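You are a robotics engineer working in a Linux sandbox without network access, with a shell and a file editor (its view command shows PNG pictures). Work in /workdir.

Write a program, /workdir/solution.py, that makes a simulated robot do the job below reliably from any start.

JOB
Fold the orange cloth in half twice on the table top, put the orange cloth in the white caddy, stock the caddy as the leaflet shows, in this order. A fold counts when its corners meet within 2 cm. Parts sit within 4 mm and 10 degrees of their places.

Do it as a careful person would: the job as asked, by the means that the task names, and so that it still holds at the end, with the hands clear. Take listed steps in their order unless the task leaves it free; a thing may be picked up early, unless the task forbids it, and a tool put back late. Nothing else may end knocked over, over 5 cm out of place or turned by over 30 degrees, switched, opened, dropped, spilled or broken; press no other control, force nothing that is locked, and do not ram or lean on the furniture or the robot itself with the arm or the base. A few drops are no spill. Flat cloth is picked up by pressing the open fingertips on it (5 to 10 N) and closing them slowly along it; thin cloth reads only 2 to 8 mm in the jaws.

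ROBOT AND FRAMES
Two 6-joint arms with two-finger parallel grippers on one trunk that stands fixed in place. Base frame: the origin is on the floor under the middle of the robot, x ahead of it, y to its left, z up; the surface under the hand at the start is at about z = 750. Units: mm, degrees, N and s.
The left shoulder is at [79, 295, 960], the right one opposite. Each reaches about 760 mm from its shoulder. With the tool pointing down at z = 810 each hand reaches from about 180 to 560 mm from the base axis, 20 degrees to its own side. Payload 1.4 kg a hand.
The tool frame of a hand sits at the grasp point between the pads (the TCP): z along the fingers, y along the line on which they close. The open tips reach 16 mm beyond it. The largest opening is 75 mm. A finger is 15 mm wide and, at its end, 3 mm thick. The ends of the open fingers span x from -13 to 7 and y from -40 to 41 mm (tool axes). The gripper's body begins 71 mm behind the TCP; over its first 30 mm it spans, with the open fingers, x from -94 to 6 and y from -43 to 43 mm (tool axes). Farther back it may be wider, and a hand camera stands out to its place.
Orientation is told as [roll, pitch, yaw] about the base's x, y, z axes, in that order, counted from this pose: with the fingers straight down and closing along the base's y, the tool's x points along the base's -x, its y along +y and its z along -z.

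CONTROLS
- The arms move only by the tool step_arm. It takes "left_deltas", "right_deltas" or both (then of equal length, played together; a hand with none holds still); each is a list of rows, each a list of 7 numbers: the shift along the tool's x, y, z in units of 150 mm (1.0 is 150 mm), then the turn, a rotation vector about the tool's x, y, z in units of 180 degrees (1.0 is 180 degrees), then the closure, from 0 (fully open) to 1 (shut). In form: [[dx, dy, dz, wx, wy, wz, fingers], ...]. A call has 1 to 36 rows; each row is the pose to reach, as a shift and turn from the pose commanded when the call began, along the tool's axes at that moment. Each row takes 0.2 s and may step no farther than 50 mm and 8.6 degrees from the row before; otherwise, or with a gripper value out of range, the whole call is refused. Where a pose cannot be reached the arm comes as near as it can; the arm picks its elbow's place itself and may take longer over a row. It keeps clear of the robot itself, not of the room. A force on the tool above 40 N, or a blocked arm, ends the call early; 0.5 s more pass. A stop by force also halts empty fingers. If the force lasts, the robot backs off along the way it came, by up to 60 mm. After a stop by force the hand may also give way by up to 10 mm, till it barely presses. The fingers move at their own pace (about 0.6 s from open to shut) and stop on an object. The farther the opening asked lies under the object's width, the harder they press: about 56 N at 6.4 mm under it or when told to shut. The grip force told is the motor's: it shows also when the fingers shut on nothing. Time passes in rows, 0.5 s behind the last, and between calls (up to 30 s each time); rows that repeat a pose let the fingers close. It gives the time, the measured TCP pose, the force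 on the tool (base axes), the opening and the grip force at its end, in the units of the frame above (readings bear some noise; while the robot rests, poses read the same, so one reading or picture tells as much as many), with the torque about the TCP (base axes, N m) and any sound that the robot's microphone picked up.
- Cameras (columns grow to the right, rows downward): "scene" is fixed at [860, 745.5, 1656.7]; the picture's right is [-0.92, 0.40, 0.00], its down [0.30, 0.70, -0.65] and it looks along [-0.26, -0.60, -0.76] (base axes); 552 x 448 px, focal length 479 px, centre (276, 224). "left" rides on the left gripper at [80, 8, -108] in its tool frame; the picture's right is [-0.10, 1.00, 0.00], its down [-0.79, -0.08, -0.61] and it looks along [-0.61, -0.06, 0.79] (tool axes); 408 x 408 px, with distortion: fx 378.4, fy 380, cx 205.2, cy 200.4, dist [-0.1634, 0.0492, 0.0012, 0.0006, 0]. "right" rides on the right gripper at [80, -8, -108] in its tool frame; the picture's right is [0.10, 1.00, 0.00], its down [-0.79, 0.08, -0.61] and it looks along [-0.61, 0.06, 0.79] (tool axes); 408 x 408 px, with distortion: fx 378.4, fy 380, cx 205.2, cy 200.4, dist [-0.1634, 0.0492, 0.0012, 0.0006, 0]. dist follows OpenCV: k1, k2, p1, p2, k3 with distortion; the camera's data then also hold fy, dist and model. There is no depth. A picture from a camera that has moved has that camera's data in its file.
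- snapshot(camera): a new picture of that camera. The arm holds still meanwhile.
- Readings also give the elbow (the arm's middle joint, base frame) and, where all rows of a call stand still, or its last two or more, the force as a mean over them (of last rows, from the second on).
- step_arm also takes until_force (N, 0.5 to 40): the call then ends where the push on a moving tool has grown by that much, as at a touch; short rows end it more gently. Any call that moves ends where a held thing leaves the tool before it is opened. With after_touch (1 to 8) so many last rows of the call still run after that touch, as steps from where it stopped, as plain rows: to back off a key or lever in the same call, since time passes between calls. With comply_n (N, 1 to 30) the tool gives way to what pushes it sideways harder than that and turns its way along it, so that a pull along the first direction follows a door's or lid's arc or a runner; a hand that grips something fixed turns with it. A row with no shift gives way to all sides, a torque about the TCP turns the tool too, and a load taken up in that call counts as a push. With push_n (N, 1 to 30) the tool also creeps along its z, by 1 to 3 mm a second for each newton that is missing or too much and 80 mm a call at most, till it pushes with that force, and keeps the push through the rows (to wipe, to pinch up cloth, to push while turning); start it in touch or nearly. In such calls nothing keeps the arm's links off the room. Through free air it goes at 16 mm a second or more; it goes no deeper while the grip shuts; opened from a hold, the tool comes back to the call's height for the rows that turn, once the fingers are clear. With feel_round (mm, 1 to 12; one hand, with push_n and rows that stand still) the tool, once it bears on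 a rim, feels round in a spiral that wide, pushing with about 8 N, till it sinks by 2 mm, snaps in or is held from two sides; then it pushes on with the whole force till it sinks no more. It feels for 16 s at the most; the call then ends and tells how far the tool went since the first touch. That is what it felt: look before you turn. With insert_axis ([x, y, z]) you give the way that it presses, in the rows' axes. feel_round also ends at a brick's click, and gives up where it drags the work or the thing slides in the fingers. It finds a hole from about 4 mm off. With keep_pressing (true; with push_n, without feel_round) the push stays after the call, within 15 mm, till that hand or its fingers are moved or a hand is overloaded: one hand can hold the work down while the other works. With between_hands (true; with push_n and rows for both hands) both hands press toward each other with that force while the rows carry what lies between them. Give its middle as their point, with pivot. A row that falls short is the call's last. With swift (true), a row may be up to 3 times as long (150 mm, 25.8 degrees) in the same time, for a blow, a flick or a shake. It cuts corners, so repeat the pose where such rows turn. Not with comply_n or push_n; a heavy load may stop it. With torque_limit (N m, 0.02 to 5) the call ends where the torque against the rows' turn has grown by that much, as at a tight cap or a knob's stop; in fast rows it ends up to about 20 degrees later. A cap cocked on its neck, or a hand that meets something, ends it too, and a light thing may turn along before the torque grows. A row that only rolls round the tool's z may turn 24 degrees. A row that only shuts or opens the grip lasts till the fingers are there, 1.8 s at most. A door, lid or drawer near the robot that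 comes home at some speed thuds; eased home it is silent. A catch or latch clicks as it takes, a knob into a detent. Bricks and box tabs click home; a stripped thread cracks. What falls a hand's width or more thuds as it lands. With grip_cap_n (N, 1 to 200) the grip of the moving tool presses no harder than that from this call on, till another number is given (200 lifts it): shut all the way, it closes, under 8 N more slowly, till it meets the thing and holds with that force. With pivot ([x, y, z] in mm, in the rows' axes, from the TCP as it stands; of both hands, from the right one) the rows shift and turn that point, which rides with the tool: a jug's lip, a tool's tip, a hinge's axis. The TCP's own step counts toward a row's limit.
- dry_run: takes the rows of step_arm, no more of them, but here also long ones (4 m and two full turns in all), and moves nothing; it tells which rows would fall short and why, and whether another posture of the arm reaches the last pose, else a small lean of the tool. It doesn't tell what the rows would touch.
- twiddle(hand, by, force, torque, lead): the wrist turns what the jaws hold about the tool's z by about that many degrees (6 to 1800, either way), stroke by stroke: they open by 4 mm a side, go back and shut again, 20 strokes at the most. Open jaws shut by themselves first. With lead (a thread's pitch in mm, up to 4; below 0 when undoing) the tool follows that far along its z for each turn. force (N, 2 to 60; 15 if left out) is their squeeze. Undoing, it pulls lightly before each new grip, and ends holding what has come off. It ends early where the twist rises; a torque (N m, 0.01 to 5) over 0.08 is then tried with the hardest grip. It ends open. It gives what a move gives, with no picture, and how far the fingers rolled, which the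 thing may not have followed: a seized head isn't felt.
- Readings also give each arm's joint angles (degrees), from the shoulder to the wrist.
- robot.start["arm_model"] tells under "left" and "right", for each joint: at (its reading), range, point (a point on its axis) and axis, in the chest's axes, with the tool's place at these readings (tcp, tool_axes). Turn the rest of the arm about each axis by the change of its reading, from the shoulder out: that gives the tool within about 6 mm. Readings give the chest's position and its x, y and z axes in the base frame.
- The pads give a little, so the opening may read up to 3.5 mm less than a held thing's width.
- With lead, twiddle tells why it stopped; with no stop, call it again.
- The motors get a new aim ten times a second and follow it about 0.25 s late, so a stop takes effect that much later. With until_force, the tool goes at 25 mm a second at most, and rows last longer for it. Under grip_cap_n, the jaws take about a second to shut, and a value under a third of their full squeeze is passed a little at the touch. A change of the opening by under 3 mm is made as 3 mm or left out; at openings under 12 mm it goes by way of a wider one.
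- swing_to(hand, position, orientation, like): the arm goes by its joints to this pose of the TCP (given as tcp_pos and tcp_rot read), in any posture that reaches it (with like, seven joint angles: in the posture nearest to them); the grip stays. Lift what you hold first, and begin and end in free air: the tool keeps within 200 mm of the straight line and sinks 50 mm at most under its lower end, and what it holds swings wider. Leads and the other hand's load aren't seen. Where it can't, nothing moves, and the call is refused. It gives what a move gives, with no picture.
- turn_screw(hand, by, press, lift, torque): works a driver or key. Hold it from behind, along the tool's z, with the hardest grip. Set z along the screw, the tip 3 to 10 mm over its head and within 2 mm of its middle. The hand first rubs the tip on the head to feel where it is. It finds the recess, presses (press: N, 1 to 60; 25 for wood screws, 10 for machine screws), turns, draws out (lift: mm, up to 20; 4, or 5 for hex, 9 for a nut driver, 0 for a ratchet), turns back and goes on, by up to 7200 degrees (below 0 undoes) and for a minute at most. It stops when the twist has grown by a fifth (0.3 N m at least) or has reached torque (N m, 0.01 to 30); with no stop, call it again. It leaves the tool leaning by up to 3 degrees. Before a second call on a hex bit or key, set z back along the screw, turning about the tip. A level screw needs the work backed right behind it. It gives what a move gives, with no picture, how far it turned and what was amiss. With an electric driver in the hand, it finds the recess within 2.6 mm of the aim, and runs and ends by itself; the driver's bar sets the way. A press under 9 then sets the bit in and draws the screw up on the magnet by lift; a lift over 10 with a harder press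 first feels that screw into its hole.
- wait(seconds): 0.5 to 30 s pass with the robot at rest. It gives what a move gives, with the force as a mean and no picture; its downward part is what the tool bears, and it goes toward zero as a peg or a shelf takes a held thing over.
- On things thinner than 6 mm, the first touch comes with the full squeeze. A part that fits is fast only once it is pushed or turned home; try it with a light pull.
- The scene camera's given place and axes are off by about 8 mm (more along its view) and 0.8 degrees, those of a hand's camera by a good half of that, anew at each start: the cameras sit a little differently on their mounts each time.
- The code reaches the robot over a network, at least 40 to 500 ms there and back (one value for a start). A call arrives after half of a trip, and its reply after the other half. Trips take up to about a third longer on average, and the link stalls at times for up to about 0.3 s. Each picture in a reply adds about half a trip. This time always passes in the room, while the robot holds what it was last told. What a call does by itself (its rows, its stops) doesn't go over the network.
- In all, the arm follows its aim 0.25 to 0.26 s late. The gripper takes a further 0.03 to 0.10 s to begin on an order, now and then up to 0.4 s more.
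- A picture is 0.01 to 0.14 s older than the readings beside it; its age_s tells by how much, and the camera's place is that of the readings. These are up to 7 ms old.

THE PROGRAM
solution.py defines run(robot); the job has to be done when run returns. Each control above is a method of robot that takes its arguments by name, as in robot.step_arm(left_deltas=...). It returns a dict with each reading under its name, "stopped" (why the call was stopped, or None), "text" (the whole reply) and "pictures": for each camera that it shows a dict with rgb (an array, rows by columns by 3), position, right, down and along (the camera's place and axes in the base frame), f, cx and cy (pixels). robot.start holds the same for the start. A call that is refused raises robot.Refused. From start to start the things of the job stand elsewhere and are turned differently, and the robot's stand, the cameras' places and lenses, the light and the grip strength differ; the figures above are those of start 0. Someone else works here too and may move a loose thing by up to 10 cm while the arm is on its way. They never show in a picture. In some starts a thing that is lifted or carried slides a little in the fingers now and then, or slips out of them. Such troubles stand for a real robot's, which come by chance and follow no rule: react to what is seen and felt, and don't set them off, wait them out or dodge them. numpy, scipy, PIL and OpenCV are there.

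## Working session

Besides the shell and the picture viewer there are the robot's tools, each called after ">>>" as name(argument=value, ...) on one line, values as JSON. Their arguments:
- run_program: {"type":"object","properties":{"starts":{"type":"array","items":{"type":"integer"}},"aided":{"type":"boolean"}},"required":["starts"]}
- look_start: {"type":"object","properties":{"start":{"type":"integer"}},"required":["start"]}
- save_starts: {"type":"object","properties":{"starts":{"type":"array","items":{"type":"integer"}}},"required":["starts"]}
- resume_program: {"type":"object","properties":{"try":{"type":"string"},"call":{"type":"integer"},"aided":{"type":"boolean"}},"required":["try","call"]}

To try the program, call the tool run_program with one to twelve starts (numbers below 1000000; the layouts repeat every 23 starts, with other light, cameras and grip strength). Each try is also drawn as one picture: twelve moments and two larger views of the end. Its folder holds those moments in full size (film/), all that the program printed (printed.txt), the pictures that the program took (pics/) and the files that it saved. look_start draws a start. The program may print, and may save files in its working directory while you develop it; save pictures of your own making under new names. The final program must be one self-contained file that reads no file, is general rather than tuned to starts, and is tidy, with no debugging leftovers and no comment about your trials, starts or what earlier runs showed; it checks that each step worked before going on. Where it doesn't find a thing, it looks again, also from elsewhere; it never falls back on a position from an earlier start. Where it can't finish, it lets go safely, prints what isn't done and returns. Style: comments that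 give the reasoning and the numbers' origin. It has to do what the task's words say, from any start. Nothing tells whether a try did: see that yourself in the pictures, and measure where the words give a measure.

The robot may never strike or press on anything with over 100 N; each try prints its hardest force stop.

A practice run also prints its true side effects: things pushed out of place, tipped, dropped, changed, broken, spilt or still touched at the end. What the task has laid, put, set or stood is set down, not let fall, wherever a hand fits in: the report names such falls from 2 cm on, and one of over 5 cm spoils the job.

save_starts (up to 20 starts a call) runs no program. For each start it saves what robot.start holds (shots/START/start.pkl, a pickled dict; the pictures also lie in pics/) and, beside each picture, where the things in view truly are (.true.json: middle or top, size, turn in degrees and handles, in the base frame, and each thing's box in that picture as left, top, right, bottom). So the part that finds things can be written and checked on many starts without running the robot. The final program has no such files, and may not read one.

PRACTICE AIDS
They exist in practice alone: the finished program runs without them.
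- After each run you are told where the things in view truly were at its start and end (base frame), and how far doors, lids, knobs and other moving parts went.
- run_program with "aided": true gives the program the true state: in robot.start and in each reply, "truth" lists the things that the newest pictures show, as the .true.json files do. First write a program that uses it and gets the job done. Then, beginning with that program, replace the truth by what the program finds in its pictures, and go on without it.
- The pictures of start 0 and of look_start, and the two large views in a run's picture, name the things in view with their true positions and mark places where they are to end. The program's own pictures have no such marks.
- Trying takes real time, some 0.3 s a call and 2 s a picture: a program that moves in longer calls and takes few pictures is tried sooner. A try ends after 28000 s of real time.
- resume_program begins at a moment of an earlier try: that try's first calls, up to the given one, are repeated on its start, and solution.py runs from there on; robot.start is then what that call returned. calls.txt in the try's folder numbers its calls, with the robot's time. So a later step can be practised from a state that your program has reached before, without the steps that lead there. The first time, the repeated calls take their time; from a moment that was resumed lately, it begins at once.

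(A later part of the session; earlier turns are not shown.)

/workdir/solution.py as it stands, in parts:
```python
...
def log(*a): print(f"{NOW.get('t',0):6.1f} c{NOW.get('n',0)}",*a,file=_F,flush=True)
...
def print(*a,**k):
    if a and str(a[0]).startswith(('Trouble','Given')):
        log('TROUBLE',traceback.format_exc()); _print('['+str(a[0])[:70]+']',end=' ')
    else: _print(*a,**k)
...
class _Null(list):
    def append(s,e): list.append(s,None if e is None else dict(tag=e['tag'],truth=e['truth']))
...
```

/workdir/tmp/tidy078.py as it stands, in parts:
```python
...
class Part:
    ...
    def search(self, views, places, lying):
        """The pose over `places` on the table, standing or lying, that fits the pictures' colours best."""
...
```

```bash
cd /workdir; cp tmp/tidy078.py solution.py; cat > tmp/g2.py <<'EOF'
import sys,glob,re
import numpy as np
np.set_printoptions(suppress=True,precision=0,linewidth=220)
def T(l):
    m=l[l.rindex(' T ')+3:].split()[:4]
    return np.array([[float(x) for x in c.split(',')] for c in m])
R=[]
for f in sorted(glob.glob(f'runs/{sys.argv[1]}_start*/log.txt')):
    L=open(f).read().split('\n'); st=int(re.search(r'start(\d+)',f).group(1))
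    idx=[i for i,l in enumerate(L) if 'VARIANT' in l]+[len(L)]
    for n,(a,b) in enumerate(zip(idx,idx[1:])):
        name,where,side=L[a].split('VARIANT')[1].split(); side=int(side)
        o=[3,0,1,2] if side==-1 else [2,1,0,3]; m=np.array((-side,1,1))
        seg=L[a:b]
        ms=[l for l in seg if '## measure' in l and ' T ' in l]
        S={t:[l for l in seg if 'STATE '+t in l and ' T ' in l] for t in ('scooped','laid','free')}
        if not all(S.values()): continue
        st_=[T(ms[0]),T(ms[-1])]+[T(S[t][-1]) for t in ('scooped','laid','free')]
        st_=[s[o]*m for s in st_]
        sc=[l for l in seg if '## scoop' in l][-1]
        R.append((name,st,n,where,side,st_,len(ms),sc[sc.index('## scoop'):].replace('array','').replace(' ','')[12:]))
R.sort(key=lambda r:(r[0],r[2]))
f=lambda P:' '.join('%3.0f,%3.0f'%tuple(p) for p in P)
rel=lambda s:(s[:,:2]-s[1:3,:2].mean(0))[[0,1,3]]
print('relative to the mean of the inner two: bottom, second, top; x toward the crease, y inward')
for name,st,n,where,side,s,k,sc in R:
    print(name,st,n,where[:2],'%2d'%side,k,'| first',f(rel(s[0])),'| drag',f(rel(s[1])-rel(s[0])),'| sc',f(rel(s[2])-rel(s[1])),'| laid',f(rel(s[3])-rel(s[2])),'| free',f(rel(s[4])-rel(s[3])),'| tot',f(rel(s[4])-rel(s[0])))
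for name in 'ABCDEF':
    D=np.array([[rel(s[i+1])-rel(s[i]) for i in range(4)]+[rel(s[4])-rel(s[0])] for nm,_,_,_,_,s,_,_ in R if nm==name])
    print(name,len(D),'mean',' | '.join(f(d) for d in D.mean(0)),'  sd tot',f(D[:,-1].std(0)))
EOF
python tmp/g2.py 079; python tmp/f9.py 079 | cut -c1-200
```

```text
relative to the mean of the inner two: bottom, second, top; x toward the crease, y inward
A 2727 0 ta -1 2 | first   1, 14   4,  1   1,  8 | drag   0, -0   0,  0   2, -2 | sc   2, -2   0,  0   2, -4 | laid  -0,  4  -0,  0  -0, -2 | free   2,-16  -1, -1   6, -5 | tot   4,-14  -0,  0   8,-14
A 2739 0 ta  1 4 | first -13, 17  -8,  9   6,  2 | drag   1, -1   1, -1   3, -2 | sc   4, -2   1,  1   4,  4 | laid  33,-14   0,  0  -2, -4 | free   3, -3   0,  1   3,-11 | tot  41,-20   2,  2   8,-14
A 2730 1 ta -1 2 | first  -3, -6   0,  4  13,-16 | drag   0,  0   0, -0   2, -2 | sc   4, -3   0, -1  -1,  0 | laid   2, -3   0,  2   0, -4 | free  -6, -2   0,  0   0, -6 | tot   0, -8   1,  1   1,-11
A 2754 1 ta -1 2 | first  -4,  4  -2,  2   8, -4 | drag   0,  1   0,  0   1,  0 | sc   4, -6   0, -2   4,  4 | laid   2,  4   0,  2  -0, -6 | free  -3,  2   0,  1   3,-10 | tot   2,  0   1,  1   8,-11
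B 2720 0 ta -1 2 | first  -8, 10  -4,  1  -2,  9 | drag   2, -2   1, -0   2,  0 | sc   4,-12   0, -2   4, -1 | laid  -1,  5   0,  2   0, -4 | free   0,  3   2,  1   4, -7 | tot   6, -6   3,  0  11,-12
B 2740 0 ta -1 2 | first   2, -6   4,  2   0,  0 | drag   1, -0   0, -0   0, -0 | sc   2,  0   0,  0   2, -0 | laid   0,  0   0,  0   0, -2 | free  -3, -4   0, -2   1, -0 | tot  -0, -4   0, -1   2, -3
B 2714 1 ta -1 2 | first  -4,  6   2,  3  10, -9 | drag   0,  0  -0,  0   0,  0 | sc   2, -4   2, -2  -4,  2 | laid   0,  4  -0,  1   0, -3 | free   0,  0  -0,  2   8,-12 | tot   4,  0   0,  1   5,-13
B 2727 2 tr -1 3 | first  -0,  2   0,  3  20,-13 | drag   0,  1   0, -1   0,  1 | sc   1,  1   0,  0  -1,  0 | laid  -2,  2   0,  0  -1, -5 | free  -0,  4  -2,  2   8,  0 | tot  -2,  8  -2,  0   6, -4
C 2730 0 ta -1 2 | first  -2,  0  -0,  2   6, -4 | drag  -0,  1   0,  1   0,  1 | sc   4, -4   0, -1   0,  0 | laid   2, -3   0,  1  -1, -3 | free  -6, -1  -0,  2   8,-10 | tot  -0, -7   0,  3   8,-12
C 2745 0 ta -1 2 | first  -2,  4   0,  0  -1,  4 | drag   4, -0   2, -0   0,  0 | sc   3, -1   1,  0   3, -1 | laid  -0,  0  -0,  1  -2, -3 | free  -2, -1   0,  2   8, -5 | tot   4, -2   3,  2  10, -8
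C 2715 1 ta -1 2 | first  -2,  3  -2,  2  -2, -3 | drag   1, -0   2,  0   1, -0 | sc   3, -1   1,  0   0,  0 | laid   1,  1   0,  0   0, -2 | free  -2, -4  -1,  2   9,-10 | tot   3, -4   2,  3  10,-12
C 2726 1 ta  1 2 | first  -5, -6  -2,  3  23,-16 | drag  -0,  1  -0,  0   0,  0 | sc   2, -2   1, -3   0,  5 | laid  -2,  8   0,  1  -1, -4 | free   4, -2  -0,  2   2, -6 | tot   4,  4   0,  0   2, -6
C 2714 2 tr -1 2 | first  -0,  6   2,  4  14,-22 | drag  -1,  0   0,  0   0, -1 | sc  -2, -0  -0, -0  -0,  2 | laid  -4, 10   0,  0  -5,  6 | free   4,  1   0,  0  16, -8 | tot  -3, 10   0,  0  10, -1
C 2733 2 tr -1 2 | first  -2, -2   0, -2  20,-10 | drag  -0,  0  -0,  0   0,  0 | sc   4,-10   0, -1  -2, -3 | laid   0,  6   0,  0  -1,  1 | free  -2,  4   0,  0   8, -4 | tot   1,  0   0,  0   5, -6
C 2739 2 tr  1 3 | first  22, -6  -6, 11  22,-16 | drag  -4,  4  -2, -0   2,  2 | sc -14,  4   0, -2   1, 10 | laid  31, 22   2,  2   0, -8 | free   6, -8  -0,  0   2,-10 | tot  18, 20  -0, -1   6, -6
D 2733 0 ta -1 2 | first   4, -1   2, -2  -2,  5 | drag   0,  0   0,  0   0,  0 | sc   1,  2   2,  1   0, -4 | laid   0, -1  -0,  0  -0, -2 | free  -3, -2  -2, -2  10, -2 | tot  -2, -2  -0, -0  10, -8
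D 2754 0 ta -1 2 | first  -3,  3  -2,  2  -3,  8 | drag   0,  0   0,  0   2,  0 | sc   2, -4   0, -1   4, -2 | laid   1,  2   0,  2   0, -2 | free  -3,  2   0,  0   6, -7 | tot  -0,  0   0,  0  12,-12
D 2720 1 ta -1 2 | first  -2,  4  -0,  2  10, -2 | drag   0,  1   0,  0   2, -1 | sc   4,-12  -1, -3   1,  1 | laid   0,  2   0,  2  -1, -4 | free  -5,  8   0,  2   6, -6 | tot  -1,  0  -1,  0   8,-10
D 2739 1 ta  1 2 | first  28, -4  -6, 10  14,-12 | drag  -2,  2  -0, -1   4, -1 | sc  -3,  8   1, -0  -1,  4 | laid   0, -0   0,  0   0, -4 | free  -1,-12  -1,  2   4, -4 | tot  -6, -2  -0,  0   8, -4
D 2715 2 tr -1 2 | first   0, -1   0,  5   8,-15 | drag   0,  1   0,  0   2,  0 | sc   2, -2   1,  0  -3,  2 | laid   1,  1   0,  0   0, -2 | free  -4,  2  -1,  2   7, -6 | tot  -1,  2   0,  2   6, -6
D 2726 2 tr  1 5 | first  -1, -2  -2,  4  25,-22 | drag   0, -4  -0,  0   0, -2 | sc   2, -8  -2, -6   4,  4 | laid  -0,  1  -0,  2  -0, -8 | free  -0,  4   0,  2   2,  6 | tot   2, -6  -2, -0   7,  2
D 2730 2 tr -1 6 | first  -3,-14   1,  6  14,-28 | drag   0, -2  -1,  0   2, -2 | sc   2,  4  -2, -2  -2,  2 | laid   0,  1   1,  1   0, -4 | free   0, -2  -1,  2  10, -0 | tot   2,  2  -2,  2  10, -6
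D 2740 2 tr -1 2 | first  -2, -8   2,  1   8, -6 | drag   0, -0   0,  0   2, -2 | sc   3, -1   0, -1  -2, -2 | laid   0, -0   0,  0   0, -2 | free  -2,  2  -0,  0   4,  0 | tot   2, -0   0,  0   4, -4
E 2714 0 ta -1 2 | first  -6,  8  -0,  2  -0,  2 | drag   2,  0   2, -0   0,  0 | sc   4, -4   2, -0   0, -6 | laid   0,  2   0,  0  -1, -1 | free  -3,  0  -1,  2  10, -5 | tot   2, -2   3,  1  10,-11
E 2726 0 ta  1 2 | first  -6,  2  -2,  3  14,-10 | drag   0, -1   0, -1   1,  1 | sc   2,  1   0,  1   0, -3 | laid  -0,  1   0,  0  -0, -2 | free   0, -9  -1,  0   8, -2 | tot   2, -8  -0,  0   8, -6
E 2727 1 ta -1 2 | first   6,  0   4,  1  10, -6 | drag   0,  2   0,  0   1,  0 | sc  -1,  0   0,  0   1, -2 | laid   0,  3   0,  2   0, -4 | free  -5, -3  -3,  0   8, -1 | tot  -6,  2  -3,  2  10, -7
E 2740 1 ta -1 4 | first   2,-10   5,  0   3, -2 | drag   1,  0  -1,  1   0,  1 | sc   0,  6   0,  1   2, -1 | laid   0, -1   0,  0  -1, -3 | free  -5, -4  -2, -2   4, -0 | tot  -4,  2  -2,  0   4, -4
E 2720 2 tr -1 2 | first  -4,  4  -2,  2  18,-12 | drag  -1, -0   0,  0   1, -0 | sc   1, -6  -1, -1  -1, -2 | laid   8, -8   0,  2   0, -4 | free  -4,  8   3, -4   2,  4 | tot   4, -6   2, -4   2, -2
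E 2745 2 tr -1 2 | first  -3,  3   1,  4  17,-11 | drag   0,  1   0,  0   2, -1 | sc   1, -4  -1, -0   1, -4 | laid   0, -0   0,  0  -0, -0 | free  -2,  6  -0, -0   6,  4 | tot   0,  2  -1, -0   9, -2
F 2715 0 ta -1 2 | first  -0,  2  -2,  0  -6,  3 | drag   2,  1   0,  1   1, -1 | sc  -1,  2   2,  1  -5, -2 | laid  -0,  0  -0,  0   0, -2 | free  -2, -2  -2,  0   8, -1 | tot  -2,  1   0,  2   4, -6
F 2757 0 ta -1 2 | first   5,  1   5, -1  -5,  7 | drag  -0, -0   0, -0   0, -2 | sc  -1,  4   1,  2  -3, -3 | laid  -0,  0  -0,  0   0, -1 | free  -8,-10  -2, -2  17, -2 | tot -10, -6  -1, -1  15, -8
F 2733 1 ta -1 4 | first   2, -2   2, -2   7, -2 | drag  -1,  0   0,  0   3, -2 | sc   1,  2   0,  2   1, -2 | laid  -0,  0   0,  0  -0, -2 | free  -4, -2  -2, -2  10, -2 | tot  -4,  0  -2,  1  13, -8
F 2745 1 ta -1 2 | first   2,  1   3,  3   9, -5 | drag   1,  0   0,  0   1, -2 | sc   0,  2   0,  2   0, -2 | laid  -0,  0  -0, -0  -0, -4 | free  -6, -1  -2,  0   8,  1 | tot  -5,  2  -2,  1   8, -6
F 2754 2 tr -1 2 | first  -2,  4  -0,  4  16,-14 | drag   0,  0   0, -0   1, -2 | sc  -1, -4   0,  1  -1, -4 | laid   0,  1  -0,  1   2, -3 | free  -4,  2  -2, -2  14,  2 | tot  -4, -1  -2,  0  16, -6
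A 4 mean   0,  0   0, -0   2, -2 |   4, -3   0, -1   2,  1 |   9, -2   0,  1  -1, -4 |  -1, -5  -0,  0   3, -8 |  12,-11   1,  1   6,-12   sd tot  17,  8   1,  1   3,  1
B 4 mean   1, -0   0, -0   1,  0 |   2, -4   1, -1   0,  0 |  -1,  3  -0,  1  -0, -3 |  -1,  0  -0,  1   5, -5 |   2, -0   0,  0   6, -8   sd tot   3,  5   2,  1   3,  5
C 7 mean  -0,  1   0,  0   1,  0 |  -0, -2   0, -1   0,  2 |   4,  6   0,  1  -1, -2 |   0, -2  -0,  1   8, -8 |   4,  3   1,  1   7, -7   sd tot   6,  9   1,  2   3,  4
D 8 mean  -0, -0  -0,  0   2, -1 |   2, -2   0, -1   0,  0 |   0,  1   0,  1  -0, -3 |  -2,  0  -1,  1   6, -2 |  -1, -1  -1,  1   8, -6   sd tot   3,  3   1,  1   2,  4
E 6 mean   0,  0   0,  0   1,  0 |   1, -1   0,  0   0, -3 |   1, -0   0,  1  -0, -2 |  -3, -0  -1, -1   6, -0 |  -0, -2  -0, -0   7, -5   sd tot   3,  4   2,  2   3,  3
F 5 mean   0,  0   0,  0   1, -2 |  -0,  1   1,  2  -2, -2 |  -0,  0  -0,  0   0, -2 |  -5, -3  -2, -1  11, -0 |  -5, -1  -2,  1  11, -7   sd tot   3,  3   1,  1   5,  1
079 2726 L12 -1 sl 43 ln  13 z 21 sj   45,  10 hook  24, -16 true_hook  11, -10 seen   3,  -2 tip  27,  -2 held -21,  -8 moved  -2, -14 fell   4, -13 res  12,  -9
079 2739 L2  -1 sl 43 ln  14 z 26 sj   45,  10 hook  24, -16 true_hook  18, -13 seen  -4,  -4 tip  19,   2 held -17,  -9 moved  -5, -12 fell  11, -21 res  18, -16
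079 2720 L6   1 sl 50 ln  14 z 20 sj   35, -10 hook  25, -16 true_hook  16,  -9 seen   5,  -4 tip  29,  -2 held -25,  -9 moved  -0, -18 fell   2,  -8 res   7,  -2
079 2754 L17  1 sl 48 ln  17 z 19 sj   35, -10 hook  23, -16 true_hook  19, -11 seen   1,   1 tip  24,   2 held -24,  -9 moved  -0, -14 fell   2,  -8 res   2,   0
079 2730 L16  1 sl 59 ln  18 z 17 sj   30, -10 hook  30, -16 true_hook  26,  -6 seen   2,  -1 tip  32,   1 held -30,  -8 moved  -2,  -6 fell   0,  -3 res   4,  -4
079 2727 L13  1 sl 60 ln  42 z 31 sj   30, -40 hook  24, -16 true_hook  14, -11 seen  -5,  -8 tip  19,  14 held -20, -11 moved  -1,   0 fell  -4,  -7 res  -4,  -4
079 2757 L20  1 sl 58 ln  45 z 33 sj   30, -40 hook  25, -16 true_hook  26, -10 seen  -3,   1 tip  21,  22 held -20, -13 moved   0,   0 fell -12,  -6 res -10,   4
079 2715 L1   1 sl 70 ln  16 z 16 sj   40, -10 hook  22, -16 true_hook  17, -12 seen   2,   1 tip  25,  11 held -25, -14 moved   1,  -7 fell   0,  -4 res  -2,   0
079 2745 L8   1 sl 70 ln  16 z 19 sj   35, -10 hook  21, -16 true_hook  18, -13 seen  -1,   1 tip  20,  11 held -20, -19 moved  -0,  -6 fell  -0,   1 res   0,  -0
079 2714 L0   1 sl 70 ln  17 z 18 sj   35, -10 hook  22, -16 true_hook  17, -12 seen   2,  -4 tip  24,   6 held -21, -16 moved   0,  -6 fell   0,  -2 res   4,  -5
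079 2733 L19  1 sl 70 ln  18 z 19 sj   40, -10 hook  22, -16 true_hook  18, -11 seen  -3,   0 tip  19,  11 held -21, -12 moved   1,  -4 fell  -2,   1 res  -6,   5
079 2740 L3   1 sl 70 ln  19 z 18 sj   40, -10 hook  23, -16 true_hook  15, -14 seen  -0,  -4 tip  21,   7 held -22, -15 moved  -2,  -4 fell  -6,   6 res  -6,   2
```

```bash
cd /workdir; awk '/VARIANT B/{f=1} f' runs/079_start2757/log.txt | grep -v "route\|vantage\|choose\|corner (" | cut -c1-250 | head -48; python tmp/f9.py 064 065 066 067 068 069 079 | cut -c1-175 | awk '$4==-1'; echo; python tmp/f9.py 069 | cut -c1-175
```

```text
 304.1 c153 VARIANT B table -1
 308.5 c154   go l 18 [235.9  31.4 131.3] e [0.2 1.1 0.4] [0.9 0.2 0.1] F [-0.7  0.1 -0.4] gap 74.9  
 308.5 c155 PIC 48 left measure
 308.5 c155 see_edge True 0.01s
 308.5 c155 ## measure [165.4  15.7 286.9  35.3] T 176,19,15 168,23,19 182,20,30 167,16,3 0.1s
 313.5 c156   go l 20 [222.5  61.5  59.8] e [ 3.9 -1.4  0.8] [-0.5 -0.8 -0.6] F [ 2.1  0.6 -0.3] gap 0.0  
 313.5 c157 PIC 49 left g
 313.5 c157 ## has_moved False 0.0s
 315.7 c158   go l 7 [217.6  54.2  15.6] e [ 0.4  2.9 -0.8] [0.8 0.2 0.5] F [0.1 0.  1.3] gap 0.0  
 318.1 c159   go l 8 [217.2  17.6  15.9] e [10.6  0.9  3.7] [-0.2 -2.8  0.3] F [2.9 1.  0.9] gap 0.0  
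 319.1 c160   go l 2 [216.8  13.3  16.2] e [0.8 0.8 0.2] [-0.1 -0.2  0. ] F [2.  0.  0.9] gap 0.0  
 320.3 c161   go l 2 [216.7  13.1  14.2] e [ 3.1 -0.1  0.8] [-0.  -0.7 -0.2] F [ 0.3 -0.4  3.6] gap 0.0  
 322.1 c162   go l 6 [212.5  10.6  73.8] e [-2.4  3.8 -0.2] [1.5 0.5 0. ] F [ 0.6  0.4 -0.7] gap 0.0  
 322.1 c162 ## drag [221.   57.4] [221.   15.6] 0.3s
 324.8 c163   go l 10 [223.7  45.7 129.6] e [ 1.5 -1.3 -1.2] [-0.2 -0.3  0.7] F [-2.3 -1.7 -0.8] gap 74.9  
 324.8 c164 PIC 50 left measure
 324.8 c164 see_edge True 0.02s
 324.8 c164 ## measure [159.9 -21.  282.6 -11.5] T 159,-19,7 160,-15,13 178,-22,18 161,-23,-1 0.1s
 329.9 c165   go l 21 [205.6  -6.5  82.6] e [-1.2 -0.8 -1.3] [-0.8 -0.1  0.3] F [ 1.4  0.  -1.5] gap 74.9  
 329.9 c166 PIC 51 left scoop
 329.9 c166 see_edge True 0.01s
 331.9 c167   go l 6 [193.5  -9.5  24.4] e [-4.5 -0.2 12.8] [ 1.6 -2.8  0.2] F [-17.9  -8.6  30.7] gap 74.2  
 333.1 c168   go l 9 [194.9  -8.2  26.9] e [-30.4  -1.8   1.2] [ 2.1 -2.5 -0.1] F [-1.7 -1.5  2.1] gap 74.9 stopped in row 3 (left hand): the force on the tool passed its limit at 42 N (the readings are from after the stop); the commanded pose is now
 334.6 c169   go l 15 [191.2   3.7  33.4] e [ 9.   2.3 -6. ] [ 2.3  2.8 -1. ] F [-1.2 -1.4  3.5] gap 61.8 stopped in row 5 (left hand): the force on the tool passed its limit at 49 N (the readings are from after the stop); the commanded pose is now t
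 334.6 c169 ## scoop False [('l', -1, array([ 40., -50.,  -1.]), 61.8, array([191.2,   3.7,  33.4]), None)]
 334.6 c170 PIC 52 left scoop
 334.6 c170 STATE scooped 52 T 146,-11,9 148,-7,15 167,-17,23 148,-16,1
 338.3 c171   go l 14 [197.9  15.2 127.6] e [10.1  4.8 -3.1] [-0.1 -0.7  0. ] F [ 1.1 -0.9 -1.4] gap 74.6  
 338.3 c172 PIC 53 left measure
 338.3 c172 see_edge True 0.01s
 338.3 c172 ## measure [169.9 -15.2 289.1  15.5] T 170,-12,8 173,-9,14 195,-13,18 172,-16,1 0.1s
 342.6 c173   go l 17 [220.5  31.5  56.4] e [ 1.6  1.5 -2.6] [-0.4  0.5 -0.6] F [ 1.8  1.  -0.3] gap 0.0  
 342.6 c174 PIC 54 left g
 342.6 c174 ## has_moved False 0.0s
 344.8 c175   go l 7 [223.1  24.6  13.1] e [-2.3 -1.4 -3.9] [-1.2  1.3  0.4] F [ 0.  -0.4  4.8] gap 0.0  
 346.4 c176   go l 5 [219.5  15.1  13.4] e [10.6  3.9  3.5] [ 0.5 -2.2  0.2] F [ 2.1 -0.3  2.5] gap 0.0  
 347.4 c177   go l 2 [219.2  13.2  13.2] e [ 3.3  2.7 -0.2] [ 0.3 -0.7 -0. ] F [2.  0.2 3.1] gap 0.0  
 348.4 c178   go l 2 [219.9   8.6  13.5] e [-0.6  1.9  0.3] [0.3 0.  0.1] F [3.5 0.5 2.8] gap 0.0  
 349.4 c179   go l 2 [219.7   8.8  10.1] e [ 3.   0.2 -0.8] [-0.3 -0.6  0. ] F [-0.6 -0.1  9.3] gap 0.0  
 351.2 c180   go l 6 [213.3  17.6  74.5] e [8.5 6.1 4.5] [ 1.4 -1.  -0.3] F [ 0.1 -0.2 -1. ] gap 0.0  
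 351.2 c180 ## drag [221.8  30.1] [221.8  15. ] 0.2s
 353.5 c181   go l 8 [221.2  23.2 125.6] e [ 4.6  4.6 -5.2] [-0.   0.7  0.7] F [-1.5 -0.7 -0.3] gap 74.9  
 353.5 c182 PIC 55 left measure
 353.5 c182 see_edge True 0.01s
 353.5 c182 ## measure [168.2 -31.6 283.2  12. ] T 164,-25,4 168,-21,12 191,-27,16 167,-28,-4 0.1s
 358.5 c183   go l 21 [208.6  -7.7  78.1] e [-2.3  1.9 -5.4] [-2.1  1.   0.1] F [ 0.4 -1.  -1.1] gap 74.9  
 358.5 c184 PIC 56 left scoop
 358.5 c184 see_edge True 0.01s
067 2658 L13 -1 sl 31 ln  42 z 30 sj   45,  40 hook  26, -14 true_hook  20, -13 seen nan, nan tip  16,   0 held -12, -16 moved  -4,  -9 fell   8, -18 res  14, -26
064 2565 L12 -1 sl 41 ln  16 z 21 sj   45,  10 hook  24, -17 true_hook  17, -10 seen   1,   1 tip  26,  -0 held -26,  -9 moved  -1, -20 fell   2, -12 res   2,  -2
079 2726 L12 -1 sl 43 ln  13 z 21 sj   45,  10 hook  24, -16 true_hook  11, -10 seen   3,  -2 tip  27,  -2 held -21,  -8 moved  -2, -14 fell   4, -13 res  12,  -9
079 2739 L2  -1 sl 43 ln  14 z 26 sj   45,  10 hook  24, -16 true_hook  18, -13 seen  -4,  -4 tip  19,   2 held -17,  -9 moved  -5, -12 fell  11, -21 res  18, -16

069 2697 L6   1 sl 50 ln  16 z 22 sj   35, -10 hook  21, -16 true_hook  17,  -9 seen   2,  -0 tip  24,   4 held -16,  -7 moved  -3, -15 fell  -6,  -0 res   5,  12
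069 2707 L16  1 sl 60 ln  18 z 20 sj   30, -10 hook  30, -16 true_hook  28,  -8 seen  -1,  -4 tip  30,   1 held -31,  -9 moved  -1,  -8 fell   0,  -5 res   0,  -5
069 2695 L4   1 sl 60 ln  19 z 18 sj   30, -10 hook  31, -16 true_hook  26,  -9 seen   0,  -0 tip  33,   2 held -28, -11 moved  -1,  -8 fell   1,  -4 res   7,  -5
069 2704 L13  1 sl 60 ln  42 z 30 sj   30, -40 hook  20, -16 true_hook  17, -11 seen  -6,   1 tip  10,  23 held  -6, -10 moved  -0,   0 fell  -6,  -8 res  -1,   5
069 2712 L21  1 sl 60 ln  42 z 30 sj   30, -40 hook  22, -16 true_hook  16, -10 seen   1,  -2 tip  18,  22 held -23, -10 moved   0,   0 fell  -4,  -2 res  -8,  10
069 2711 L20  1 sl 60 ln  43 z 32 sj   30, -40 hook  24, -16 true_hook  25, -10 seen  -2,  -3 tip  18,  21 held -22, -14 moved   0,   0 fell  -7,  -6 res -11,   2
069 2698 L7   1 sl 70 ln  16 z 17 sj   40, -10 hook  30, -16 true_hook  24, -14 seen   5,   0 tip  35,   7 held -38,  -9 moved  -2,  -5 fell   1,  -5 res   0,  -2
069 2700 L9   1 sl 69 ln  16 z 16 sj   40, -10 hook  23, -16 true_hook  17, -11 seen  -1,  -3 tip  25,   7 held -23, -11 moved  -2,  -6 fell  -2,  -2 res   1,   0
069 2694 L3   1 sl 70 ln  17 z 19 sj   40, -10 hook  23, -16 true_hook  14, -15 seen   1,   0 tip  26,  10 held -22, -20 moved  -2,  -1 fell  -2,  -2 res   4, -11
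069 2701 L10  1 sl 70 ln  17 z 17 sj   35, -10 hook  22, -16 true_hook  13,  -7 seen   4,   0 tip  28,  10 held -23, -10 moved   0,  -3 fell  -2,   4 res   4,   7
069 2693 L2   1 sl 69 ln  17 z 17 sj   40, -10 hook  22, -16 true_hook  17, -12 seen   3,  -0 tip  26,   9 held -26, -12 moved  -0,  -2 fell   2,   0 res   2,   0
069 2709 L18  1 sl 69 ln  29 z 19 sj   30, -20 hook  40, -16 true_hook  49,  -7 seen  -7,  -4 tip  33,   4 held -41, -10 moved  -1,  -6 fell  -1,  -3 res  -8,  -2
```

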